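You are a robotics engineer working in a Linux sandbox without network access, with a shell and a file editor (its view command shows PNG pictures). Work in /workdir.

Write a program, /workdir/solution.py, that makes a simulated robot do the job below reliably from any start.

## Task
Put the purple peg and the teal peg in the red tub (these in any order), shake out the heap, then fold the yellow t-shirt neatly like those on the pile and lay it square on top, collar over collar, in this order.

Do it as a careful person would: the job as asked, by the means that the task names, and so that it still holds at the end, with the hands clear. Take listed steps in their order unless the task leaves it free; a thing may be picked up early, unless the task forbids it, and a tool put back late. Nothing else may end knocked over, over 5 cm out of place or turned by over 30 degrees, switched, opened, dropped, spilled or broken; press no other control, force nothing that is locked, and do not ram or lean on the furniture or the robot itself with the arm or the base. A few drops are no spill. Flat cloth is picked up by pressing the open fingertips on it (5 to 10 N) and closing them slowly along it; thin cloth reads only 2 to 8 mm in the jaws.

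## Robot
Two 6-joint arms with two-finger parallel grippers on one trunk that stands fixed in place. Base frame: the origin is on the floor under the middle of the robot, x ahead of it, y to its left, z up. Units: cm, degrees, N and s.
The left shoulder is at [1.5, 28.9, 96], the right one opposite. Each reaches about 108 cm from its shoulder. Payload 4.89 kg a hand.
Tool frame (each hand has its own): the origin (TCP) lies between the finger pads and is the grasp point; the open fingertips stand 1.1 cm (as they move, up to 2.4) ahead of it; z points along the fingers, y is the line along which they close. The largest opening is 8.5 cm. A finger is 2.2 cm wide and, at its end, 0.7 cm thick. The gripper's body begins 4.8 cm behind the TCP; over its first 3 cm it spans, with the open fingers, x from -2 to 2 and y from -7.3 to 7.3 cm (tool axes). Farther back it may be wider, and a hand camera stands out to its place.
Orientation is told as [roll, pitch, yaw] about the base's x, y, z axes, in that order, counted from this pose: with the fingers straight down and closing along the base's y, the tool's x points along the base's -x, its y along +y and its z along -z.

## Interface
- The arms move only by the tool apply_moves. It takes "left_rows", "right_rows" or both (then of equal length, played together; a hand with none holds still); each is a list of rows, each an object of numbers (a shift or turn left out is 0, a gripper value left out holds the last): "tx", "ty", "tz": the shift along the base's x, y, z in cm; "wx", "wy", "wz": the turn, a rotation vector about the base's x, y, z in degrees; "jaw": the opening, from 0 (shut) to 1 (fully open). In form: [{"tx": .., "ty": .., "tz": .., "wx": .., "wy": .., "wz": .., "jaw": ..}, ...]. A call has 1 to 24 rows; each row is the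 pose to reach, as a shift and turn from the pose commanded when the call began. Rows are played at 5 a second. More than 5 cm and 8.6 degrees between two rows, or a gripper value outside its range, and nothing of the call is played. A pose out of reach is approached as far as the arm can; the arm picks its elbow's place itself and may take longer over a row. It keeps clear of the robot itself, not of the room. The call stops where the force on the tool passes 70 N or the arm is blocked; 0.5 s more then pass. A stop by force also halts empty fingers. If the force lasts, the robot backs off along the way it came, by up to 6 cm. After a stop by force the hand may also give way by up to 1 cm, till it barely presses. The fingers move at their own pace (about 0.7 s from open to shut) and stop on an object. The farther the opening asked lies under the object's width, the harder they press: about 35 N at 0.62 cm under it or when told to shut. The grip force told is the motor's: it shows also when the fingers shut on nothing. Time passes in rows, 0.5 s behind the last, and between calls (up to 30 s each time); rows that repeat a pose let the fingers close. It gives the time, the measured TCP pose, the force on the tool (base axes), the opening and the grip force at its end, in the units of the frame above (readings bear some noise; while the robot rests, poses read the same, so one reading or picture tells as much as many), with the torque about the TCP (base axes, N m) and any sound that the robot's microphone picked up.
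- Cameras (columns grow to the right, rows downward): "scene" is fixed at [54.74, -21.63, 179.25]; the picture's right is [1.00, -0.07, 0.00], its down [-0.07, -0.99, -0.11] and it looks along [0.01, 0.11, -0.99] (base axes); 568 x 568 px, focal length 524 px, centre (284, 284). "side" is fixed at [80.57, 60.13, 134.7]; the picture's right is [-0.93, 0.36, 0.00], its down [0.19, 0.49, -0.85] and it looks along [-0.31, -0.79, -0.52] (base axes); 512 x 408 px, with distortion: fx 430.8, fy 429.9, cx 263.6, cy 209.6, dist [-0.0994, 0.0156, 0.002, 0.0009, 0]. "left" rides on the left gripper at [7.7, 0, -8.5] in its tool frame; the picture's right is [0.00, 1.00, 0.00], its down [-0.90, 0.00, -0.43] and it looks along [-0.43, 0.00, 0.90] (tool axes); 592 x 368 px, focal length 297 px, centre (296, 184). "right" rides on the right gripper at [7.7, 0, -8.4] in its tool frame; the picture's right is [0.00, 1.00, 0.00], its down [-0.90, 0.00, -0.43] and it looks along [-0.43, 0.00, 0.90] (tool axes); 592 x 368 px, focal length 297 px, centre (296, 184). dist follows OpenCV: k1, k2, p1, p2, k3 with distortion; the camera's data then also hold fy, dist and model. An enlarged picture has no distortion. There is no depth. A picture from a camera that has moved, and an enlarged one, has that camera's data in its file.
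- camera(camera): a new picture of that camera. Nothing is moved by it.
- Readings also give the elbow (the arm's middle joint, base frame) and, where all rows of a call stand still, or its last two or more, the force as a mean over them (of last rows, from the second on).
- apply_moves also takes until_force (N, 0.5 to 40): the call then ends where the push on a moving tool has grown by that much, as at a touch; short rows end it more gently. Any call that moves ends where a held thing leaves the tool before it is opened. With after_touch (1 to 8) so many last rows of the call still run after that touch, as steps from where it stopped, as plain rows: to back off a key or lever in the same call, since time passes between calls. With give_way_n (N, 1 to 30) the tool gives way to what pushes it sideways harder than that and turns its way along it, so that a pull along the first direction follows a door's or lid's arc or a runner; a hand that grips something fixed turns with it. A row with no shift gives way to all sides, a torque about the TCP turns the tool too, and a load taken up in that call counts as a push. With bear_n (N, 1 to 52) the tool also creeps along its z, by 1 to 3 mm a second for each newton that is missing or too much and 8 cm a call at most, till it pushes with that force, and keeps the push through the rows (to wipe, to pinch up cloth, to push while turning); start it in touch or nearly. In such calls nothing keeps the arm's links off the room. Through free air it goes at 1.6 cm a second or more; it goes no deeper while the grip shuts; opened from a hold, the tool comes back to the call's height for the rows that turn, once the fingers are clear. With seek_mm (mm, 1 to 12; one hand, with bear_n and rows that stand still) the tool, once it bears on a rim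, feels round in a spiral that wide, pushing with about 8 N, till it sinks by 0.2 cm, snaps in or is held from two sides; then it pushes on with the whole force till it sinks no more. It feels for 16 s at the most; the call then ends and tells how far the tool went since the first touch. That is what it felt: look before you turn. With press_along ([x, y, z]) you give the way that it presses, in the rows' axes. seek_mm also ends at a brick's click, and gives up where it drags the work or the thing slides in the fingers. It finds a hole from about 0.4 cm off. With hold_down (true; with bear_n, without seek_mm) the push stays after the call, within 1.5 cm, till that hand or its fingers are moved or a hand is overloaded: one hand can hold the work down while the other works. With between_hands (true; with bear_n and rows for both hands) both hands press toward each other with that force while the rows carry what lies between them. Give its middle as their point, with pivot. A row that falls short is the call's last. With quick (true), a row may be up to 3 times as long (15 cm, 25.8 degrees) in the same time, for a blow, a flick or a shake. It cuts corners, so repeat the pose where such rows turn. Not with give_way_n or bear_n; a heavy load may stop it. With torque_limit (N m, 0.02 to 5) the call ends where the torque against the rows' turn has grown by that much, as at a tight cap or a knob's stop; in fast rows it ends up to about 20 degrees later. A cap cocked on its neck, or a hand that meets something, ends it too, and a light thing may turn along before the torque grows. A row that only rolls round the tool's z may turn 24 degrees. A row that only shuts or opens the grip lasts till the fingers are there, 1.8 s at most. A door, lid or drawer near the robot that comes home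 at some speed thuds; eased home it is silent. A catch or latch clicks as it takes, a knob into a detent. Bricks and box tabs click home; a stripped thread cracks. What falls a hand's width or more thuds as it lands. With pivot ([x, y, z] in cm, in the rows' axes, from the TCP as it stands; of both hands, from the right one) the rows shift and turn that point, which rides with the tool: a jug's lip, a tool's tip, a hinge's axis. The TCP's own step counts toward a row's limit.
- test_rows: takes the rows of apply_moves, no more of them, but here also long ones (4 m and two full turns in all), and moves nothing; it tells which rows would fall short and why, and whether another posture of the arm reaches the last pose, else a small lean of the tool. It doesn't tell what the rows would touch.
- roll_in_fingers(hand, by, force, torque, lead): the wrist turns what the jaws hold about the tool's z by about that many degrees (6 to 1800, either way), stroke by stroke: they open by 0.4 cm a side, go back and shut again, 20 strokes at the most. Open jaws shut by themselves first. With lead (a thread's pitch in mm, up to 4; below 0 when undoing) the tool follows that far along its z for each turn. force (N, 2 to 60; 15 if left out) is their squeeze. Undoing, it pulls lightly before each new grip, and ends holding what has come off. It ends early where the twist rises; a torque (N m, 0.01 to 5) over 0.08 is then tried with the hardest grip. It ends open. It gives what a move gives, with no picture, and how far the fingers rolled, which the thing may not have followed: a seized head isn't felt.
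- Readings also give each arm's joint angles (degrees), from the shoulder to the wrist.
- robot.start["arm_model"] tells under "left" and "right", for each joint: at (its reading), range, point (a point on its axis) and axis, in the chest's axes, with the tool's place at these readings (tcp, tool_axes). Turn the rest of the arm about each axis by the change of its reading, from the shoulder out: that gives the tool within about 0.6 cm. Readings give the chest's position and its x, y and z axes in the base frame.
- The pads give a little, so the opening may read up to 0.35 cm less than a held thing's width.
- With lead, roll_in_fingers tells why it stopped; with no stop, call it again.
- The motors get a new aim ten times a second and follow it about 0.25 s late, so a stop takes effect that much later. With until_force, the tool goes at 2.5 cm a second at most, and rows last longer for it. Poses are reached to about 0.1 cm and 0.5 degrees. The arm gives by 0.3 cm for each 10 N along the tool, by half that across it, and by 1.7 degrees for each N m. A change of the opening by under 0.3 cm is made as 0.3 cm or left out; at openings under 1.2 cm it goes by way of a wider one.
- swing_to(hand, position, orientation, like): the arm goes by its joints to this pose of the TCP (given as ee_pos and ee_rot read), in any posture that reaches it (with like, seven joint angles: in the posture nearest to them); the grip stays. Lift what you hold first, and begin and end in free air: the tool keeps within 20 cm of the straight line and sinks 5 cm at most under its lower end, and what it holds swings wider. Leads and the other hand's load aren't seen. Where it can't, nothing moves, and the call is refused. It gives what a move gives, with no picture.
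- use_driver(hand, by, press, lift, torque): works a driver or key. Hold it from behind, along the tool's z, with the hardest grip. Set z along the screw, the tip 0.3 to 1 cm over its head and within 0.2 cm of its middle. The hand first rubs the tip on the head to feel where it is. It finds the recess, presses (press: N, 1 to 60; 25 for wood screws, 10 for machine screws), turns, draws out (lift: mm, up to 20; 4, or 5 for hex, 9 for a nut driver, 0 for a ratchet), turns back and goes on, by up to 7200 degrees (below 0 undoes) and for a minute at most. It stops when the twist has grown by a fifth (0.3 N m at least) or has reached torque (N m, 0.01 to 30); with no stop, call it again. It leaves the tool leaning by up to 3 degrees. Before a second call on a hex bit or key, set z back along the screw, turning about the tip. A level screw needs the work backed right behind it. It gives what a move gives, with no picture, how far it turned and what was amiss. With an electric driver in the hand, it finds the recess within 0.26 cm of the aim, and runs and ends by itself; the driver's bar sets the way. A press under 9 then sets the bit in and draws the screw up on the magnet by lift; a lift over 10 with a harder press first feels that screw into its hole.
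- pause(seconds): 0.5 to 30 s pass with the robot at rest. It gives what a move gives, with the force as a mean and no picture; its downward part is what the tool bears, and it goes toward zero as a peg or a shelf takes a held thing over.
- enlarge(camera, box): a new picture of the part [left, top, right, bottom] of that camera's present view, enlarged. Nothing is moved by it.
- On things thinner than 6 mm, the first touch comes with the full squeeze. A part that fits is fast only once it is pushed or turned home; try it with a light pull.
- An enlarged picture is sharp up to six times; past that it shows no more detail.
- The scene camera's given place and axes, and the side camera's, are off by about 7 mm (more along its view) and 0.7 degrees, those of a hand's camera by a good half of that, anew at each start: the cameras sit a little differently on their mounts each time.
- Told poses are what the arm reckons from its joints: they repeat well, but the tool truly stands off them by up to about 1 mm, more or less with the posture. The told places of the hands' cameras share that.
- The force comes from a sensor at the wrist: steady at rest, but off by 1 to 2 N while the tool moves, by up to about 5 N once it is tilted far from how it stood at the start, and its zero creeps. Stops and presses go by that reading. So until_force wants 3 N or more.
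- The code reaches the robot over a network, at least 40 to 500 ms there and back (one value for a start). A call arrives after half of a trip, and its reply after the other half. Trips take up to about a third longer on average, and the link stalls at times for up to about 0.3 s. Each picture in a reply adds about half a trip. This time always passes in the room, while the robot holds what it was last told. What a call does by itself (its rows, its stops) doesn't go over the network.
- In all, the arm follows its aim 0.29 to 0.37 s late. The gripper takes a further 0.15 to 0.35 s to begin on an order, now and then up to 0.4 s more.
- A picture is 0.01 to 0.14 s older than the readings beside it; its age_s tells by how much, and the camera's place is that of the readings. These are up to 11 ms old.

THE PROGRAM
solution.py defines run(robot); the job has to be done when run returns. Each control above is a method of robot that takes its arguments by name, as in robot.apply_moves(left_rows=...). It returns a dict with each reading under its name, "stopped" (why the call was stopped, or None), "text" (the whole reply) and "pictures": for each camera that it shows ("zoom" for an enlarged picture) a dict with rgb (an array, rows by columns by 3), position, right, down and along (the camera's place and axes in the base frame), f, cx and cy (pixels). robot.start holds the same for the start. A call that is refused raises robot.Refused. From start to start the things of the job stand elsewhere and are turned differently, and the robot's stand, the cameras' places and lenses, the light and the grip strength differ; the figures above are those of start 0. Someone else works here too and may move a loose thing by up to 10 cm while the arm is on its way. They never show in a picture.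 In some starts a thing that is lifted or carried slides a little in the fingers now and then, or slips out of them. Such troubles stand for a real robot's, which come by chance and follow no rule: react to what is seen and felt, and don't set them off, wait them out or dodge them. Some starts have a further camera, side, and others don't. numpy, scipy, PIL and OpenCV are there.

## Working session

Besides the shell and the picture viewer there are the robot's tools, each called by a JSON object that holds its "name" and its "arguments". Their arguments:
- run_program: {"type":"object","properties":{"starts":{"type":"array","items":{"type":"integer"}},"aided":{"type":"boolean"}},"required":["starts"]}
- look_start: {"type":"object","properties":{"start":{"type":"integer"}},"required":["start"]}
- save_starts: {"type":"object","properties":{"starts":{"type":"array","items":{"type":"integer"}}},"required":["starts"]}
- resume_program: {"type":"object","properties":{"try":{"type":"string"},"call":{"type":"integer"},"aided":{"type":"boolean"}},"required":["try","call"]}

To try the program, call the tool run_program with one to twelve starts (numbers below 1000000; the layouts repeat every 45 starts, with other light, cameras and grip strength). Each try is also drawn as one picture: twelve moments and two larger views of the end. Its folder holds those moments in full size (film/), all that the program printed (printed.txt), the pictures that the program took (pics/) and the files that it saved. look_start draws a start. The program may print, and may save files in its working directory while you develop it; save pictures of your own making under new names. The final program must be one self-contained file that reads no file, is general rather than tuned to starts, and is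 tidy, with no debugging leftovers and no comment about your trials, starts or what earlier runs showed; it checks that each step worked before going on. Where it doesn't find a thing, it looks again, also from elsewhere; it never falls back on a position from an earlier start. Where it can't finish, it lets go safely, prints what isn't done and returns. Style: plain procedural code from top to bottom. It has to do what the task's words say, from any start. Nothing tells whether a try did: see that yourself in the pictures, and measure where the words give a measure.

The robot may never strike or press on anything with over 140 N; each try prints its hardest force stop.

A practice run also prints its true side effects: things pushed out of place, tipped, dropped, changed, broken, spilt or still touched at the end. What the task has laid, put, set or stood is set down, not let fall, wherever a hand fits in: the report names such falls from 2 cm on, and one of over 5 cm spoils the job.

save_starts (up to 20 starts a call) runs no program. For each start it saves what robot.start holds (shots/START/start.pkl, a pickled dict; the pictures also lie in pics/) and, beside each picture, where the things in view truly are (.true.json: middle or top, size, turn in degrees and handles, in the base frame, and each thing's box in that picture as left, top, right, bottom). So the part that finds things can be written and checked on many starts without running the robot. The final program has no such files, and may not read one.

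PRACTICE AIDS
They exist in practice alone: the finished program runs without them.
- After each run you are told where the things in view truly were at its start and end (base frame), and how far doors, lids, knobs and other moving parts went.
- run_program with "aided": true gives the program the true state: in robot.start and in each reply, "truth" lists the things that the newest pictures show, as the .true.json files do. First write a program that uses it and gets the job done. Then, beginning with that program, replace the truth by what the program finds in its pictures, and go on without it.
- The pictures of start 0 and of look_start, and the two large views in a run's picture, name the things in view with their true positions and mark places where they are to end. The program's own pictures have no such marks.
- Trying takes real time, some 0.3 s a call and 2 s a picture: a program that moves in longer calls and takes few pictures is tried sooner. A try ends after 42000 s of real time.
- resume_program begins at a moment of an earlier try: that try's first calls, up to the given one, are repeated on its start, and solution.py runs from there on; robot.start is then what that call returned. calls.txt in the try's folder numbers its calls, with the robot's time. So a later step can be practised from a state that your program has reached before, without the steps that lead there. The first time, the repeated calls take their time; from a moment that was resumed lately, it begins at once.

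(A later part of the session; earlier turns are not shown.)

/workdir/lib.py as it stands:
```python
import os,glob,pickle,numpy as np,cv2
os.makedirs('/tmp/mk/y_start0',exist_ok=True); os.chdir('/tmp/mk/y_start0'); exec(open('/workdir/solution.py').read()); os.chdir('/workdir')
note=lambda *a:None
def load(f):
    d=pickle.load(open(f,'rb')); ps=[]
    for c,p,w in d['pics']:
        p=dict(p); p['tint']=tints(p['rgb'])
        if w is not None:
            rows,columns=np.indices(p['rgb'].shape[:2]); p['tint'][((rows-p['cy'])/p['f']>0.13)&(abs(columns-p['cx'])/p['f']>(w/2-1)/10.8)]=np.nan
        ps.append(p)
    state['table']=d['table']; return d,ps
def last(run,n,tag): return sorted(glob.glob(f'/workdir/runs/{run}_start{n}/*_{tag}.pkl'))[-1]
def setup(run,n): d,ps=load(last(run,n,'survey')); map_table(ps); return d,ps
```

```bash
cd /workdir; sed -n 300,580p src/p/5_cloth.py; cat src/dev.py; cat src/v18.py
```

```text
            raise Mishap("a side of the shirt would not fold in")
        try:
            pinch_edge(grips, outward)
            carry_over(grips, line, outward, {hand: 1.3 + 0.5 * layers if hand == far_hand else 1.6 for hand in grips})
        except Mishap as missed:
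            note("MISSED", missed)  #dev
            let_go()
        shirt = see_shirt(0.7)[0]
        snap("side", shirt)  #dev


def fold_sides(shirt, frame):
    """Folds both sides in, to the width of the pile, and the hem a little narrower so that it will not show.
    Returns the shirt's cells afterwards."""
    excess = 0.0
    for layers, hand, reach in zip((1, 2), HANDS, frame["sides"]):
        outward = SIDE[hand] * left_of(frame["axis"])
        line = frame["origin"] + ((state["pile"]["width"] + WIDTH_MARGIN) / 2 - TAPER - excess) * outward
        outward = unit(outward - (TAPER + SIDE[hand] * COLLAR_SHIFT) / frame["length"] * frame["axis"])
        bunched = np.clip(0.2 * (frame["length"] / 2 + 0.4 - reach), -0.3, 0.6)
        shirt = fold_side(shirt, frame, hand, line + bunched * outward, outward, layers)
        upper_half = -SIDE[hand] * frame["length"] * np.linspace(0.5, 0.85, 7)
        excess = np.clip(np.median(outline(cells(shirt) - line, outward, upper_half)), -1.2, 1.2)
        note("excess", bunched, excess)  #dev
    return shirt


def end_grip(shirt, frame, side, inset=2.1):
    """The point of a folded shirt's lower edge just inside its left (1) or right (-1) corner."""
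    points = cells(shirt) - frame["origin"]
    corner = np.median(outline(points, side * left_of(frame["axis"]), -side * np.arange(3, 8)))
    aside = side * (corner - inset)
    reach = outline(points, -frame["axis"], [-aside])[0]
    return frame["origin"] + np.array([-reach, aside]) @ axes_of(frame["axis"])


def fold_hem_up(shirt, axis):
    """Folds the hem up toward the collar, to the length of the pile. If the collar lies too far off, the
    shirt is first drawn nearer."""
    for _ in range(3):
        strip = measure_shirt(shirt, axis)
        note("strip", strip)  #dev
        axis = strip["axis"]
        grips = {hand: end_grip(shirt, strip, SIDE[hand]) for hand in HANDS}
        half = strip["length"] - state["pile"]["length"] - LENGTH_MARGIN
        try:
            pinch_edge(grips, axis)
        except Missed as missed:
            note("MISSED", missed)  #dev
            let_go()
            shirt = see_shirt(0.7)[0]
            continue
        nearer = max(np.linalg.norm(grips[hand] + (2 * half - EDGE_BITE) * axis - ARM_FOOT[hand][:2]) for hand in HANDS) - 99
        note("nearer", nearer)  #dev
        if nearer > 2.5:
            move(*with_leans([{hand: shifted(state[hand], -back * axis, 6) for hand in HANDS} for back in (0, nearer - 2.2)]),
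                 pace=2.5)
            grips = {hand: grips[hand] - nearer * axis for hand in HANDS}
        line = (grips["left"] + grips["right"]) / 2 + half * axis
        carry_over(grips, line, -axis, dict.fromkeys(HANDS, 2.8))
        state["shirt"] = line + 11 * axis
        return axis
    raise Mishap("the hem would not fold up")


# ---------------------------------------------------------------- stacking

def see_folded(axis, front_up):
    """The cells and the frame of the folded shirt on the table."""
    pictures = look(state["shirt"], 50)
    shirt = find_folded(pictures, 1.2)
    folded = measure_shirt(shirt, axis)
    note("bundle", folded); snap("bundle", shirt)  #dev
    if any(abs(folded[size] - state["pile"][size]) > 5.5 for size in ("width", "length")):
        raise GiveUp("the folded shirt has not the size of those on the pile")
    if front_up and print_area(shirt, [from_above(picture, 1.2) for picture in pictures], ("red", "white")) < 5:
        raise GiveUp("the folded shirt does not lie front up")
    return shirt, folded


def lay_for_drag(axis, front_up):
    """Lifts the folded shirt by the corners of its last fold and lays it down front up, turned so that the
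    right one of these corners points toward the pile. Returns the new direction of the collar."""
    shirt, folded = see_folded(axis, front_up)
    axis, length, sense = folded["axis"], folded["length"], 1 if front_up else -1
    edge, facing = find_site(covering([(-2, 10), (length + LAY_DRAG, 10)]),
                             [("left", (3, 6.5 * sense), 91), ("right", (3, -6.5 * sense), 88),
                              ("right", (length - 4, -6.5 * sense), 88 + 9 * front_up)],
                             AGAIN_ANGLES if front_up else [125, 130, 135, 140, 145], state["pile"]["middle"] + [-18, 34])
    turn = wrap(angle_of(sense * facing) - angle_of(axis))
    pinch_edge({hand: end_grip(shirt, folded, SIDE[hand]) for hand in HANDS}, axis, turn, FOLD_OPENING, 0.15)
    start, span = (state["left"][:2] + state["right"][:2]) / 2, hand_span() + 0.3
    yaws = {hand: state[hand][3] for hand in HANDS}
    wishes = [pair(start + ahead * axis, axis, span, height, yaws) for ahead, height in ((1, 7), (4, 17), (4, length + 4))]
    across = edge + (length + LAY_DRAG + 1) * facing - start - 4 * axis
    wishes += [pair(start + 4 * axis + share * across, heading(angle_of(axis) + share * turn), span, length + 4,
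                    {hand: yaws[hand] + share * turn for hand in HANDS}, sense * share * LAY_LEAN) for share in (0.33, 0.67, 1)]
    wishes += [pair(edge + ahead * facing, sense * facing, span, height, {hand: yaws[hand] + turn for hand in HANDS}, sense * LAY_LEAN)
               for ahead, height in ((length / 2 + LAY_DRAG + 1, length / 2 + 2.5), (LAY_DRAG + 4, 4), (3, 1.6))]
    goals = with_leans(wishes)
    note("flip", turn, goals[5], goals[-1])  #dev
    move(*goals[:6], pace=3.0)
    check_grip(HANDS)
    move(*goals[6:], pace=2.2)
    check_grip(HANDS)
    release(dict.fromkeys(HANDS, -2.5 * facing), 3.5)
    state["shirt"] = edge + length / 2 * facing
    return facing


def held_corner(grip, folded):
    """Where a grip on the last fold ends up after the pinch, as (ahead, to the left) of the shirt's middle."""
    return axes_of(folded["axis"]) @ (grip - folded["middle"]) + [FOLD_OPENING - EDGE_CLEARANCE - 0.3, 0]


def drag_path(corner, axis, goal, new_axis):
    """A way for the right hand, which holds this corner, along which the trailing shirt swings from one axis
    to the other. Returns its places, how far the shirt has turned at each, and the way that it pulls at last."""
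    start, lever = state["right"][:2], corner - [DRAG_CENTRE, 0]
    first, last = [unit(lever) @ axes_of(each) for each in (axis, new_axis)]
    trail = (lever @ lever + DRAG_SPREAD ** 2) / np.linalg.norm(lever)
    ends = start - trail * first, goal - trail * last
    pulls = np.linalg.norm(goal - start) * np.linspace(0.1, 0.8, 12)
    share = np.linspace(0, 1, 49)[:, None]
    paths = []
    for out in pulls:
        for into in pulls:
            second, third = ends[0] + out * first, ends[1] - into * last
            near = (1 - share) ** 2 * ends[0] + 2 * share * (1 - share) * second + share ** 2 * third
            far = (1 - share) ** 2 * second + 2 * share * (1 - share) * third + share ** 2 * ends[1]
            paths.append(within_reach("right", near + share * (far - near) + trail * unit(far - near), DRAG_REACH))
    paths = np.array(paths)
    headings = np.tile(first, paths.shape[:2] + (1,))
    for step in range(1, len(share)):
        headings[:, step] = unit(paths[:, step] - paths[:, step - 1] + trail * headings[:, step - 1])
    slant = np.degrees(np.arccos(np.clip((unit(np.diff(paths, axis=1)) * headings[:, 1:]).sum(-1), -1, 1)))
    miss = np.degrees(np.linalg.norm(headings[:, -1] - last, axis=1))
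    reach = np.linalg.norm(paths - ARM_FOOT["right"][:2], axis=-1).max(1)
    hook = np.maximum(slant[:, -8:].max(1) - 50, 0)
    best = ((miss ** 2 + hook ** 2) / 4 + (slant.max(1) / 15) ** 2 + slant[:, -8:].mean(1) / 10
            + np.maximum(reach - 100, 0) / 5).argmin()
    note("path miss", miss[best], "slant", slant[best].max(), slant[best, -1], "reach", reach[best])  #dev
    return paths[best, ::2], wrap(angle_of(headings[best, ::2].T) - angle_of(first)), last


def drag(places, turns, yaw, lean, goal, floor, pace=3.0):
    """Draws the pinched corner through the places: high enough to clear the pile's edge, and down to the goal
    on a floor of this height. The hand's yaw and lean turn with the shirt."""
    pile, wishes = state["pile"], []
    for place, turn in zip(places, turns):
        outside = (abs(axes_of(pile["axis"]) @ (place - pile["middle"])) - [pile["length"] / 2, pile["width"] / 2]).max()
        height = min(np.interp(outside, (6, 9 + DRAG_LIFT), (pile["height"] + DRAG_LIFT, 5)),
                     floor + 1.6 + DRAG_DESCENT * np.linalg.norm(goal - place))
        wishes.append({"right": pose(place, height, yaw + turn, lean @ axes_of(heading(turn)))})
    move(*with_leans(wishes), pace=pace)
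    check_grip(["right"])


def trailing_error(expected, axis):
    """By how many degrees, about the right hand, the middle of the shirt's collar half lies off its expected place."""
    travel(choose({"left": viewpoints(expected, 42, -55)}))
    points = cells(find_shirt([photograph("left")], 1.0)[0])
    seen = points[points @ axis > np.percentile(points @ axis, 99.5) - 11].mean(0)
    return wrap(angle_of(seen - state["right"][:2]) - angle_of(expected - state["right"][:2]))


def draw_onto_pile(axis):
    """Pinches the right corner of the last fold and draws the shirt by it up onto the pile. The hand pinches
    with a lean, so that righting it raises the other corner too. Near the end the left hand looks how the
    shirt trails, and the rest of the way is bent to set it straight."""
    shirt, folded = see_folded(axis, front_up=True)
    axis, pile = folded["axis"], state["pile"]
    for inset in np.arange(2.3, 5.5, 0.5):
        grip = end_grip(shirt, folded, -1, inset)
        corner = held_corner(grip, folded)
        goal = pile["middle"] + (corner - OVERSHOOT) @ axes_of(pile["axis"])
        if np.linalg.norm(goal - ARM_FOOT["right"][:2]) < MAX_REACH:
            break
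    note("inset", inset)  #dev
    turn = wrap(angle_of(pile["axis"]) - angle_of(axis))
    pinch_edge({"right": grip}, axis, turn, FOLD_OPENING, 0.15, -CORNER_PITCH * left_of(axis))
    yaw, lean = state["right"][3], (12, -DRAG_PITCH) @ axes_of(axis)
    places, turns, last = drag_path(corner, axis, goal, pile["axis"])
    to_go = np.linalg.norm(places - goal, axis=1)
    stop = max(abs(to_go - LOOK_DISTANCE).argmin(), 2)
    note("drag", corner, goal, "held", state["right"], "stop", places[stop], turns[stop], turns[-1], to_go[stop])  #dev
    drag(places[:stop + 1], turns, yaw, lean, goal, pile["height"])

    collar_half = (folded["middle"] + (folded["length"] / 2 - 5.5) * axis - places[0]) @ axes_of(heading(turns[stop]))
    error = trailing_error(places[stop] + collar_half, heading(angle_of(axis) + turns[stop]))
    swerve = np.clip((HEADING_AIM - error - 1.5 * (turns[-1] - turn)) / TURN_PER_SWERVE, -1.5, 5.5)
    note("DRAG", state["right"], "error", error, "miss", turns[-1] - turn, "swerve", swerve); snap("drag", n=1)  #dev
    shares = np.array([0.85, 0.65, 0.45, 0.33, 0.22, 0.11, 0])
    rest = np.column_stack([np.interp(-shares * to_go[stop], -to_go[stop:], each[stop:]) for each in (*places.T, turns)])
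    bend = np.interp(shares, (0, 0.35, 0.7, 1), (0, 1, 1, 0))[:, None] * swerve * left_of(-last)
    drag(within_reach("right", rest[:, :2] + bend, DRAG_REACH), rest[:, 2], yaw, lean, goal, pile["height"], 4.9)
    note("END", state["right"])  #dev
    release({"right": 2.0 * last}, 4.0)


def see_stack():
    """The laid shirt's cells, and by how many cm its worst edge lies off the pile's."""
    pile, pictures = state["pile"], pile_pictures()
    shirt = find_folded(pictures, pile["height"] + 1.2)
    below = agreed([from_above(picture, pile["height"] - 1.0) for picture in pictures], "blue", 0.6)
    laid, showing = [(cells(mask) - pile["middle"]) @ axes_of(pile["axis"]).T
                     for mask in (shirt, np.any([shirt] + patches(below & (distance_from(shirt) < 10), 10), 0))]
    edges = abs(np.percentile(laid, (0.2, 99.8), axis=0))
    beyond = edges - [pile["length"] / 2, pile["width"] / 2] - PILE_ROUNDING
    short = abs(np.percentile(showing, (0.2, 99.8), axis=0)) - edges + PILE_ROUNDING
    note("laid", measure_shirt(shirt, pile["axis"]), "beyond", beyond.ravel(), "short", short.ravel()); snap("laid", shirt)  #dev
    return shirt, max(abs(beyond).max(), short.max())


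def draw_off_pile():
    """Pinches the left corner of the laid shirt's last fold and draws the shirt back onto the table.
    Returns the new direction of the collar."""
    pile, shirt = state["pile"], state["laid"]
    laid = measure_shirt(shirt, pile["axis"])
    edge, axis = find_site(covering([(-2, 11), (laid["length"] + 1, 11)]), [("left", (2, 7), 85), ("right", (2, 7), 90)],
                           OFF_ANGLES, pile["middle"] + [-33, 38])
    grip = end_grip(shirt, laid, 1, 2.3)
    corner = held_corner(grip, laid)
    pinch_edge({"right": grip}, laid["axis"], wrap(angle_of(axis) - angle_of(laid["axis"])), FOLD_OPENING, pile["height"] + 0.35,
               -16 * left_of(laid["axis"]))
    state["shirt"] = edge + laid["length"] / 2 * axis
    goal = state["shirt"] + corner @ axes_of(axis)
    places, turns, last = drag_path(corner, laid["axis"], goal, axis)
    note("off", corner, goal, state["right"], places[::4].ravel(), turns[-1])  #dev
    drag(places, turns, state["right"][3], (12, -12) @ axes_of(laid["axis"]), goal, 0.0)
    release({"right": 2.0 * last}, 4.0)
    return heading(angle_of(laid["axis"]) + turns[-1])


def stack_shirt(axis):
    """Lays the folded shirt on the pile. If it plainly lies askew, it is taken off and laid once more."""
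    for again in (False, True):
        axis = persist(lay_for_drag, axis, again)
        locate_pile()
        persist(draw_onto_pile, axis)
        state["laid"], misfit = see_stack()
        if FORCE_AGAIN and not again: misfit = 9  #dev
        if again or misfit < PLAIN_MISFIT:
            break
        axis = persist(draw_off_pile)
    if misfit > TOLERANCE:
        raise GiveUp("an edge of the shirt lies %.1f cm off the pile's" % misfit)


def run(robot):
    state.clear()
    state.update(robot=robot, reply=robot.start, obstacles=[])
    variant()  #dev
    state.update({hand: measured_pose(hand, 0) for hand in HANDS})
    left_to_do = ["put the pegs in the tub", "shake out the heap", "fold the t-shirt", "lay it square on the pile"]
    try:
        pictures = survey()
        snap("survey")  #dev
        put_pegs_in_tub(pictures)
        left_to_do.pop(0)
        study_pile(pictures)
        find_shirt(pictures, 2.0)
        map_table(pictures + look(state["shirt"] - [8, 0]))
        shirt, frame = shake_out()
        left_to_do.pop(0)
        axis = fold_hem_up(fold_sides(shirt, frame), frame["axis"])
        left_to_do.pop(0)
        stack_shirt(axis)
        left_to_do.pop(0)
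    except (Mishap, GiveUp, robot.Refused, ValueError, IndexError) as trouble:
        note("TROUBLE", trouble, __import__("traceback").format_exc()); fixed_shots("trouble")  #dev
        let_go()
        print("Not done: %s (%s)." % (", ".join(left_to_do), trouble))


# ---- development hooks
import os, time, pickle, sys
_LOG = open('log.txt', 'a'); _D = {'pics': [], 'n': 0, 't0': time.time(), 'truth': None}
np.set_printoptions(precision=1, suppress=True, linewidth=250)
def _fmt(x):
    if isinstance(x, dict): return '{' + ' '.join('%s:%s' % (k, _fmt(v)) for k, v in x.items() if k != 'cells') + '}'
    if isinstance(x, (list, tuple)): return '[' + ' '.join(_fmt(v) for v in x) + ']'
    if isinstance(x, (float, np.floating)): return '%.4g' % x
    if isinstance(x, np.ndarray) and x.shape == (2,) and abs(np.linalg.norm(x) - 1) < 1e-3: return '<%.1f>' % angle_of(x)
    return str(x)
def note(*a): _LOG.write(' '.join(_fmt(x) for x in a) + '\n'); _LOG.flush()
def _caller():
    f = sys._getframe(2); names = []
    while f and len(names) < 2:
        if f.f_code.co_name not in ('play', 'move', 'choose', 'with_leans', '<listcomp>', '<dictcomp>'): names.append(f.f_code.co_name)
        f = f.f_back
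    return '<'.join(names)
def brief(r, n, options):
    extra = [l for l in r['text'].split('\n') if l and not l.startswith(('clock', 'left_', 'right_', 'chest')) and 'joints allow' not in l]
    note('  .', _caller(), 'n%d' % n, options or '', 'clk', r['clock'], 'real %.0f' % (time.time() - _D['t0']),
         *['| %s F%s w%.2f' % (measured_pose(h, state[h][3])[:6], np.array(r[h + '_contact_force']), r[h + '_width']) for h in HANDS], r['stopped'] or '', extra or '')
def tight(options, balls, strains, best):
    o = overlap(*[balls[h][best[h]][None] for h in HANDS])[0]; s = [strains[h][best[h]] for h in HANDS]
    if o > 0.3 or max(s) > 0.3: note('  TIGHT', _caller(), 'overlap', o, 'strain', s, *[options[h][0][best[h]] for h in HANDS])
class _Spy:
    def __init__(s, robot): s.r = robot; s.Refused = robot.Refused
    def __getattr__(s, k): return getattr(s.r, k)
    def camera(s, camera):
        r = s.r.camera(camera=camera)
        if r.get('truth'): _D['truth'] = {**(_D['truth'] or {}), **{t['name']: t for t in r['truth']}}
        return r
def keep(cam, picture): _D['pics'] = _D['pics'][-3:] + [(cam, dict(picture), state['reply'].get(cam + '_width'))]
def snap(tag, mask=None, n=2):
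    _D['n'] += 1; t = (_D['truth'] or {}).get('yellow t-shirt')
    if t and tag not in ('peg', 'tub', 'pegs', 'pile'): note('TRUTH', tag, {k: v for k, v in t.items() if k not in ('name', 'box', 'corners')})
    pickle.dump({'pics': _D['pics'][-n:], 'truth': _D['truth'], 'mask': None if mask is None else np.packbits(mask), 'table': state['table'],
                 'hands': {h: state[h] for h in HANDS}, 'pile': {k: v for k, v in state.get('pile', {}).items() if k != 'cells'}}, open('%02d_%s.pkl' % (_D['n'], tag), 'wb'))
def _shots(tag, cams):
    _D['truth'] = {k: v for k, v in (_D['truth'] or {}).items() if k != 'yellow t-shirt'}
    for c in cams: keep(c, state['robot'].camera(camera=c)['pictures'][c])
    snap(tag, n=len(cams))
def hand_shots(tag, hands):
    if tag in SHOTS: _shots(tag + 'H', list(hands))
def fixed_shots(tag):
    if tag in SHOTS: _shots(tag + 'F', [c for c in ('side', 'scene') if c in state['robot'].start['pictures']][:2])
SHOTS = ('trouble',)
def start_number(): return int(os.getcwd().split('start')[-1].split('_')[0])
def variant():
    state['robot'] = _Spy(state['robot'])
    v = VARIANTS.get(start_number(), {}); globals().update(v); note('variant', v)
_find_site = find_site
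def find_site(footprint, reached, angles, wish):
    o, a = _find_site(footprint, reached, angles, wish); _D['n'] += 1
    im = np.dstack([np.clip(state['room'] * 20 + 128, 0, 255).astype('u1')] * 3); im[state['room'] < 0, 2] = 0
    for h, d in state["obstacles"][-1:]: im[abs(d) < 0.3] = (255, 0, 255)
    for p in o + np.array(footprint) @ np.array([a, left_of(a)]): cv2.circle(im, tuple(int(v) for v in ((p - MAP_CORNER) / CELL)[::-1]), 2, (0, 0, 255), -1)
    cv2.imwrite('%02d_site.png' % _D['n'], np.rot90(im)); return o, a
FORCE_REDO = 0
FORCE_AGAIN = 0
VARIANTS = {n: dict(DRAG_LIFT=11.0) for n in (386, 363, 389, 373, 377, 369)}
```

```bash
cd /workdir; cat /tmp/neck.py; python3 /tmp/neck.py 017,018; cat score.py
```

```text
import re,sys
exec(open('/workdir/lib.py').read())
np.set_printoptions(precision=1,suppress=True,linewidth=220)
def arr(s): return np.array([float(x) for x in s.split()])
def M(f):
    d=pickle.load(open(f,'rb')); return np.unpackbits(d['mask'])[:480*600].reshape(480,600)>0, d
def off(f,ax,sts):
    m,d=M(f); t=d['truth']['yellow t-shirt']; nk=np.array(t['neck'][:2]); P=cells(m); top=(P@ax).max(); P=P-nk; top-=nk@ax
    l=np.median(outline(P,left_of(ax),-(top-np.array(sts)))); r=np.median(outline(P,-left_of(ax),(top-np.array(sts))))
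    return (r-l)/2
A={}
for run in sys.argv[1].split(','):
  R=[]
  for dn in sorted(glob.glob(f'/workdir/runs/{run}_start*')):
    t=open(dn+'/log.txt').read().split('TRUTH laid')[0].replace('[ ','[').replace(' ]',']')
    g=lambda k:[(float(a),float(b),arr(c),arr(o),heading(float(x))) for o,x,a,b,c in re.findall(r'\n'+k+r' \{origin:\[(.*?)\] axis:<(\S+)> width:(\S+) length:(\S+) middle:\[.*?\] sides:\[(.*?)\]',t)]
    F,S,B,Ld=g('frame'),g('strip'),g('bundle'),g('laid')
    fs=lambda tag:sorted(glob.glob(dn+f'/*_{tag}.pkl'))
    if not(F and S and len(B)>1 and Ld and fs('lay2') and fs('side')): continue
    m,d=M(fs('lay2')[-1]); nk=np.array(d['truth']['yellow t-shirt']['neck'][:2]); o,ax=F[-1][3:]; P=(cells(m)-o)@axes_of(ax).T
    n0=left_of(ax)@(nk-o)
    top=P[P[:,0]>P[:,0].max()-3.5]; up=P[P[:,0]>0.6*F[-1][1]]
    mid=np.median(outline(cells(m)-o,left_of(ax),-np.arange(21,24.))-outline(cells(m)-o,-left_of(ax),np.arange(21,24.)))/2
    n1=[left_of(ax)@(np.array(M(f)[1]['truth']['yellow t-shirt']['neck'][:2])-o) for f in fs('side')]
    s=off(fs('side')[-1],S[0][4],[6,8,10,12]); b1=off(fs('bundle')[0],B[0][4],[5,7,9,11]); b2=-off(fs('bundle')[1],B[1][4],[5,7,9,11]); la=-off(fs('laid')[0],Ld[0][4],[5,7,9,11])
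    # neck in the frame of the smallest rectangle
    m2,d2=M(fs('laid')[0]); r=rectangle(cells(m2)); a=r['axis']*np.sign(r['axis']@Ld[0][4]); a=a if a@Ld[0][4]>.7 else left_of(a)*np.sign(left_of(a)@Ld[0][4]); rr=-left_of(a)@(np.array(d2['truth']['yellow t-shirt']['neck'][:2])-r['middle'])
    row=[n0,top[:,1].mean(),up[:,1].mean(),mid,(F[-1][2][0]-F[-1][2][1])/2,n1[0],n1[-1],s,b1,b2,la,rr]; R.append(row); print(dn[-12:],np.array(row))
  R=np.array(R); print(run,'mean',R.mean(0),'\n    sd  ',R.std(0)); A[run]=R-R.mean(0)
R=np.vstack(list(A.values())); np.set_printoptions(precision=2); print(np.corrcoef(R.T)[[0,7,10,11]])
/017_start26 [-0.4 -0.1 -0.  -0.2  0.  -0.3 -0.3 -1.5 -1.3 -0.3 -0.3 -0.2]
/017_start27 [ 1.7  0.6  0.1 -0.1  0.5  1.9  1.8  0.6  0.7  1.5  2.6  1.5]
/017_start28 [-0.2  0.   0.1  0.1  0.4 -0.2 -0.2 -1.7 -1.6 -2.  -1.2 -0.7]
/017_start29 [ 0.3  0.1  0.3 -0.1  1.   1.   0.9 -0.7 -0.7 -0.5 -1.2 -1.8]
017_start315 [-0.3 -0.1  0.  -0.1  0.  -0.2 -0.4 -1.5 -1.4 -0.8  0.8  0.1]
017_start318 [ 0.2  0.4  0.2 -0.   0.3 -0.9 -0.9 -1.5 -1.2  0.1 -0.8 -0.8]
017_start319 [-0.1  0.2  0.1 -0.1  0.3  0.2 -0.  -1.2 -1.  -2.  -1.3 -1.1]
017_start323 [-0.3  0.1  0.7  0.3  0.9 -0.  -0.1 -1.4 -1.  -1.   0.7 -0. ]
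017_start326 [1.3 1.4 0.7 0.1 0.9 1.3 1.2 0.2 0.6 0.8 1.3 1.6]
017_start329 [ 0.7 -0.6  0.1 -0.1  1.3  0.8  0.8  0.1  0.4  1.7  2.2  1.6]
017_start335 [ 0.5  0.3 -0.2 -0.3  0.2  0.7  0.5 -1.  -0.9 -1.4  0.6  0.8]
017_start337 [-1.8  2.3  0.9 -0.2  1.3 -1.8 -1.8 -4.1 -3.8 -3.5 -2.8 -3. ]
017 mean [ 0.1  0.4  0.2 -0.1  0.6  0.2  0.1 -1.1 -0.9 -0.6  0.  -0.2] 
    sd   [0.9 0.7 0.3 0.2 0.4 1.  0.9 1.2 1.2 1.5 1.5 1.4]
018_start363 [ 0.6  0.1 -0.1 -0.2 -0.4  0.6  0.5  0.4  0.4  1.   1.9  1.4]
018_start368 [ 1.1  0.3  0.5  0.   1.2  1.1  1.   0.1 -0.1  0.8  1.8  1.5]
018_start369 [ 0.4  1.4  0.3 -0.1  0.7  1.3  1.3  0.5  0.7  1.   2.4  2.3]
018_start371 [1.1 1.8 1.  0.1 1.3 1.4 1.3 1.7 2.  2.3 1.9 1.4]
018_start373 [ 0.2  1.1  0.6  0.2  0.7  0.4  0.3 -0.2  0.3  1.5  2.1  1.7]
018_start376 [ 0.2 -0.1  0.3  0.   0.4 -0.1 -0.2 -0.1  0.1  0.9  2.2  1.6]
018_start377 [ 0.7  0.3  0.5  0.1  1.   0.7  0.6 -0.3 -0.   0.3  2.3  2.1]
018_start380 [1.3 0.3 0.3 0.  0.6 1.3 1.  1.1 1.1 1.  1.5 1.4]
018_start385 [ 0.9  2.  -0.5 -0.  -0.6  0.9  0.8 -1.  -1.1 -1.  -0.4 -0.6]
018_start386 [ 1.2 -0.1  0.4 -0.   1.3  1.2  1.1  1.6  1.4  1.9  2.6  2.5]
018_start389 [ 0.4 -0.4 -0.4 -0.1 -0.6  0.5  0.5 -0.2 -0.5  0.4  1.4  0.8]
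018 mean [ 0.7  0.6  0.3 -0.   0.5  0.9  0.7  0.3  0.4  0.9  1.8  1.4] 
    sd   [0.4 0.8 0.4 0.1 0.7 0.4 0.4 0.8 0.8 0.8 0.8 0.8]
[[ 1.   -0.14 -0.15  0.04  0.07  0.89  0.88  0.85  0.81  0.69  0.61  0.63]
 [ 0.85 -0.29  0.05  0.06  0.25  0.85  0.85  1.    0.98  0.86  0.75  0.76]
 [ 0.61 -0.39  0.07  0.08  0.23  0.61  0.61  0.75  0.78  0.82  1.    0.95]
 [ 0.63 -0.37  0.05  0.08  0.21  0.61  0.61  0.76  0.78  0.77  0.95  1.  ]]
"""score.py run [starts]: the laid shirt in the frame of the true pile"""
import sys,re
exec(open('/workdir/lib.py').read())
from ortho import sheet
def frame_view(p,c,ax,z,s=11,hw=16,hl=17):
    v,u=np.indices((2*hl*s,2*hw*s)); W=c+((hl-v/s)[...,None]*ax+(hw-u/s)[...,None]*left_of(ax))
    r=np.dstack([W,np.full(u.shape,z)])-p['position']; d=r@p['along']
    return cv2.remap(p['rgb'],(p['cx']+p['f']*(r@p['right'])/d).astype('f4'),(p['cy']+p['f']*(r@p['down'])/d).astype('f4'),cv2.INTER_CUBIC)
ims=[]
for run in sys.argv[1].split(','):
  for dname in sorted(glob.glob(f'/workdir/runs/{run}_start*'),key=lambda s:int(s.split('start')[-1])):
    n=dname.split('start')[-1]
    if len(sys.argv)>2 and n not in sys.argv[2].split(','): continue
    fs=sorted(glob.glob(dname+'/*_laid.pkl'))
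    if not fs: print(n,'-'); continue
    setup(run,n)
    for f in (fs[:1] if run=='012' else fs):
        d,ps=load(f); pile=d['pile']; b=(d['truth'] or {}).get('folded blue t-shirt')
        first=pickle.load(open(sorted(glob.glob(dname+'/*_pile.pkl'))[-1],'rb'))['truth']; b=(first or {}).get('folded blue t-shirt')
        c,ax=(np.array(b['centre'][:2]),heading(b['yaw']+90)) if b else (pile['middle'],pile['axis'])
        m=find_folded(ps,pile["height"]+1.0); P=(cells(m)-c)@axes_of(ax).T
        lo,hi=P.min(0)-.12,P.max(0)+.12; plo,phi=np.percentile(P,2,0),np.percentile(P,98,0); r=rectangle(P)
        t=(d['truth'] or {}).get('yellow t-shirt'); nk=axes_of(ax)@(np.array(t['neck'][:2])-c) if t else np.zeros(2)
        e=[-lo[0]-11.45,hi[0]-11.45,hi[1]-9.45,-lo[1]-9.45]
        txt='%.1fx%.1f f%+.1f c%+.1f l%+.1f r%+.1f fill%.2f'%(hi[1]-lo[1],hi[0]-lo[0],*e,len(P)*CELL**2/np.prod(hi-lo))
        print(run,n.ljust(4),txt,'own %.1fx%.1f a%+.0f fill %.2f'%(r['width'],r['length'],wrap(angle_of(r['axis']),90),len(P)*CELL**2/(r['width']+.25)/(r['length']+.25)),'out %.1f'%max((plo-lo).max(),(hi-phi).max()),'neck',nk.round(1),t and (round(t['neck'][2]-78.2,1),round(t['top_z']-78.2,1)),'seen pile off',(axes_of(ax)@(pile['middle']-c)).round(1),round(wrap(angle_of(pile['axis'])-angle_of(ax)),1))
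        s=9; im=frame_view(ps[-1] if 'last' in sys.argv else ps[0],c,ax,d['table']+pile['height']+1.0,s).copy(); px=lambda q:(int((16-q[1])*s),int((17-q[0])*s))
        cv2.rectangle(im,px((11.45,9.45)),px((-11.45,-9.45)),(0,0,0),1)
        if t:
            for q in t['own_corners']+[t['neck']]: cv2.circle(im,px(axes_of(ax)@(np.array(q[:2])-c)),2,(255,0,255),1)
        cv2.putText(im,run+'/'+n,(3,12),0,.42,(200,0,200)); cv2.putText(im,txt,(1,im.shape[0]-4),0,.37,(0,0,0)); ims.append(im)
sheet(ims,6 if len(ims)>12 else 4)
```

```bash
cd /workdir; python3 score.py 018; cat view.py
```

```text
018 363  19.3x23.2 f+1.9 c-1.6 l+1.4 r-1.0 fill0.81 own 18.2x22.7 a+4 fill 0.85 out 1.7 neck [9.7 1. ] (0.1, 4.2) seen pile off [-0.9  0.2] 1.0
364 -
018 368  19.2x24.2 f-0.0 c+1.3 l-0.3 r+0.6 fill0.83 own 19.0x23.2 a-4 fill 0.85 out 1.6 neck [11.4 -2.2] (-0.1, 4.0) seen pile off [0.4 0.1] 0.8
018 369  20.0x22.6 f-1.9 c+1.6 l-0.1 r+1.2 fill0.87 own 19.9x21.8 a-4 fill 0.88 out 1.1 neck [11.4 -3.1] (1.3, 3.9) seen pile off [ 0.6 -0.3] 0.5
018 371  20.7x24.2 f+1.1 c+0.1 l+0.8 r+1.0 fill0.81 own 20.3x23.8 a+5 fill 0.82 out 1.8 neck [11.6 -0.9] (-0.1, 3.9) seen pile off [-0.5 -0.9] 0.8
018 373  20.4x23.2 f-0.3 c+0.6 l+1.1 r+0.4 fill0.84 own 20.2x22.8 a-1 fill 0.85 out 1.3 neck [11.7 -1.5] (-0.2, 4.3) seen pile off [-0.1  0.4] 0.5
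018 376  19.3x23.9 f-0.2 c+1.2 l-0.4 r+0.8 fill0.81 own 19.3x22.4 a-8 fill 0.85 out 1.3 neck [11.8 -2.9] (-0.5, 3.9) seen pile off [ 0.5 -0.3] 0.6
018 377  19.5x22.4 f-1.3 c+0.8 l+0.2 r+0.3 fill0.79 own 19.2x22.1 a+1 fill 0.79 out 1.8 neck [11.6 -2. ] (-0.1, 4.4) seen pile off [0.5 0. ] 1.3
018 380  19.8x22.9 f-1.8 c+1.7 l+0.0 r+0.9 fill0.86 own 19.4x22.6 a-3 fill 0.86 out 1.4 neck [12.2 -1.9] (-0.7, 3.9) seen pile off [ 0.3 -0.4] 1.7
018 385  19.4x22.8 f-1.2 c+1.1 l+1.5 r-1.0 fill0.78 own 18.8x21.8 a+9 fill 0.83 out 1.7 neck [10.9  2.5] (0.3, 4.0) seen pile off [ 0.2 -0.1] 1.2
018 386  20.2x22.5 f-0.1 c-0.3 l+2.5 r-1.2 fill0.81 own 18.9x21.8 a+7 fill 0.87 out 1.6 neck [10.4  0.5] (0.1, 4.2) seen pile off [-0.5 -0. ] 1.3
018 389  18.2x23.9 f+1.6 c-0.5 l+0.6 r-1.3 fill0.87 own 18.0x23.7 a-0 fill 0.87 out 1.3 neck [10.7  0.3] (0.1, 3.8) seen pile off [-0.6  0.3] 0.8
"""view.py cols px/cm half tag[,tag] run start[,start] [cam index]: top views of the snapshots"""
import pickle,sys,glob,cv2,numpy as np
from ortho import ortho,sheet
def top(f,s,half,k=-1,c=None,z=None):
    d=pickle.load(open(f,'rb')); t=(d['truth'] or {}).get('yellow t-shirt'); tag=f.split('_')[-1][:-4]
    m=None if d['mask'] is None else np.unpackbits(d['mask']).reshape(480,600)
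    if tag in('laid','pile'): c=d['pile']['middle']; z=79.5 if tag=='laid' else 78
    if c is None: c=np.argwhere(m).mean(0)/4+[20,-85] if m is not None else t['centre'][:2]
    c=np.round(c); x0,y1=c[0]-half,c[1]+half
    im=ortho(d['pics'][k][1],x0,c[0]+half,c[1]-half,y1,s,z or 74.6).copy(); px=lambda q:(int((q[0]-x0)*s),int((y1-q[1])*s))
    for x in range(int(np.ceil(x0/10)*10),int(c[0]+half),10):
        cv2.putText(im,str(x),(int((x-x0)*s)-8,10),0,.33,(0,0,255))
        for y in range(int(np.floor(y1/10)*10),int(c[1]-half),-10):
            cv2.circle(im,px((x,y)),1,(0,0,255),-1); cv2.putText(im,str(y),(0,int((y1-y)*s)+4),0,.33,(0,0,255))
    if t:
        for q in list(t['own_corners'])+[t['neck']]: cv2.circle(im,px(q),2,(255,0,255),1)
    cv2.putText(im,f.split('start')[-1][:-4],(3,im.shape[0]-5),0,.42,(200,0,200))
    return im
def files(tags,run,starts): return [f for n in starts.split(',') for f in sorted(glob.glob(f'/workdir/runs/{run}_start{n}/*.pkl')) if f.split('_')[-1][:-4] in tags.split(',')]
if __name__=='__main__':
    cols,s,half,tags,run,starts=sys.argv[1:7]; k=int(sys.argv[7]) if len(sys.argv)>7 else -1
    if half=='raw':
        ims=[]
        for f in files(tags,run,starts):
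            ps=pickle.load(open(f,'rb'))['pics']
            for c,p,_ in (ps if len(sys.argv)<8 else [ps[k]]):
                im=cv2.resize(p['rgb'],None,fx=float(s),fy=float(s),interpolation=cv2.INTER_AREA); cv2.putText(im,f.split('start')[-1][:-4]+' '+c,(3,12),0,.42,(255,0,255)); ims.append(im)
        sheet(ims,int(cols))
    else: sheet([top(f,float(s),float(half),k) for f in files(tags,run,starts)],int(cols))
```

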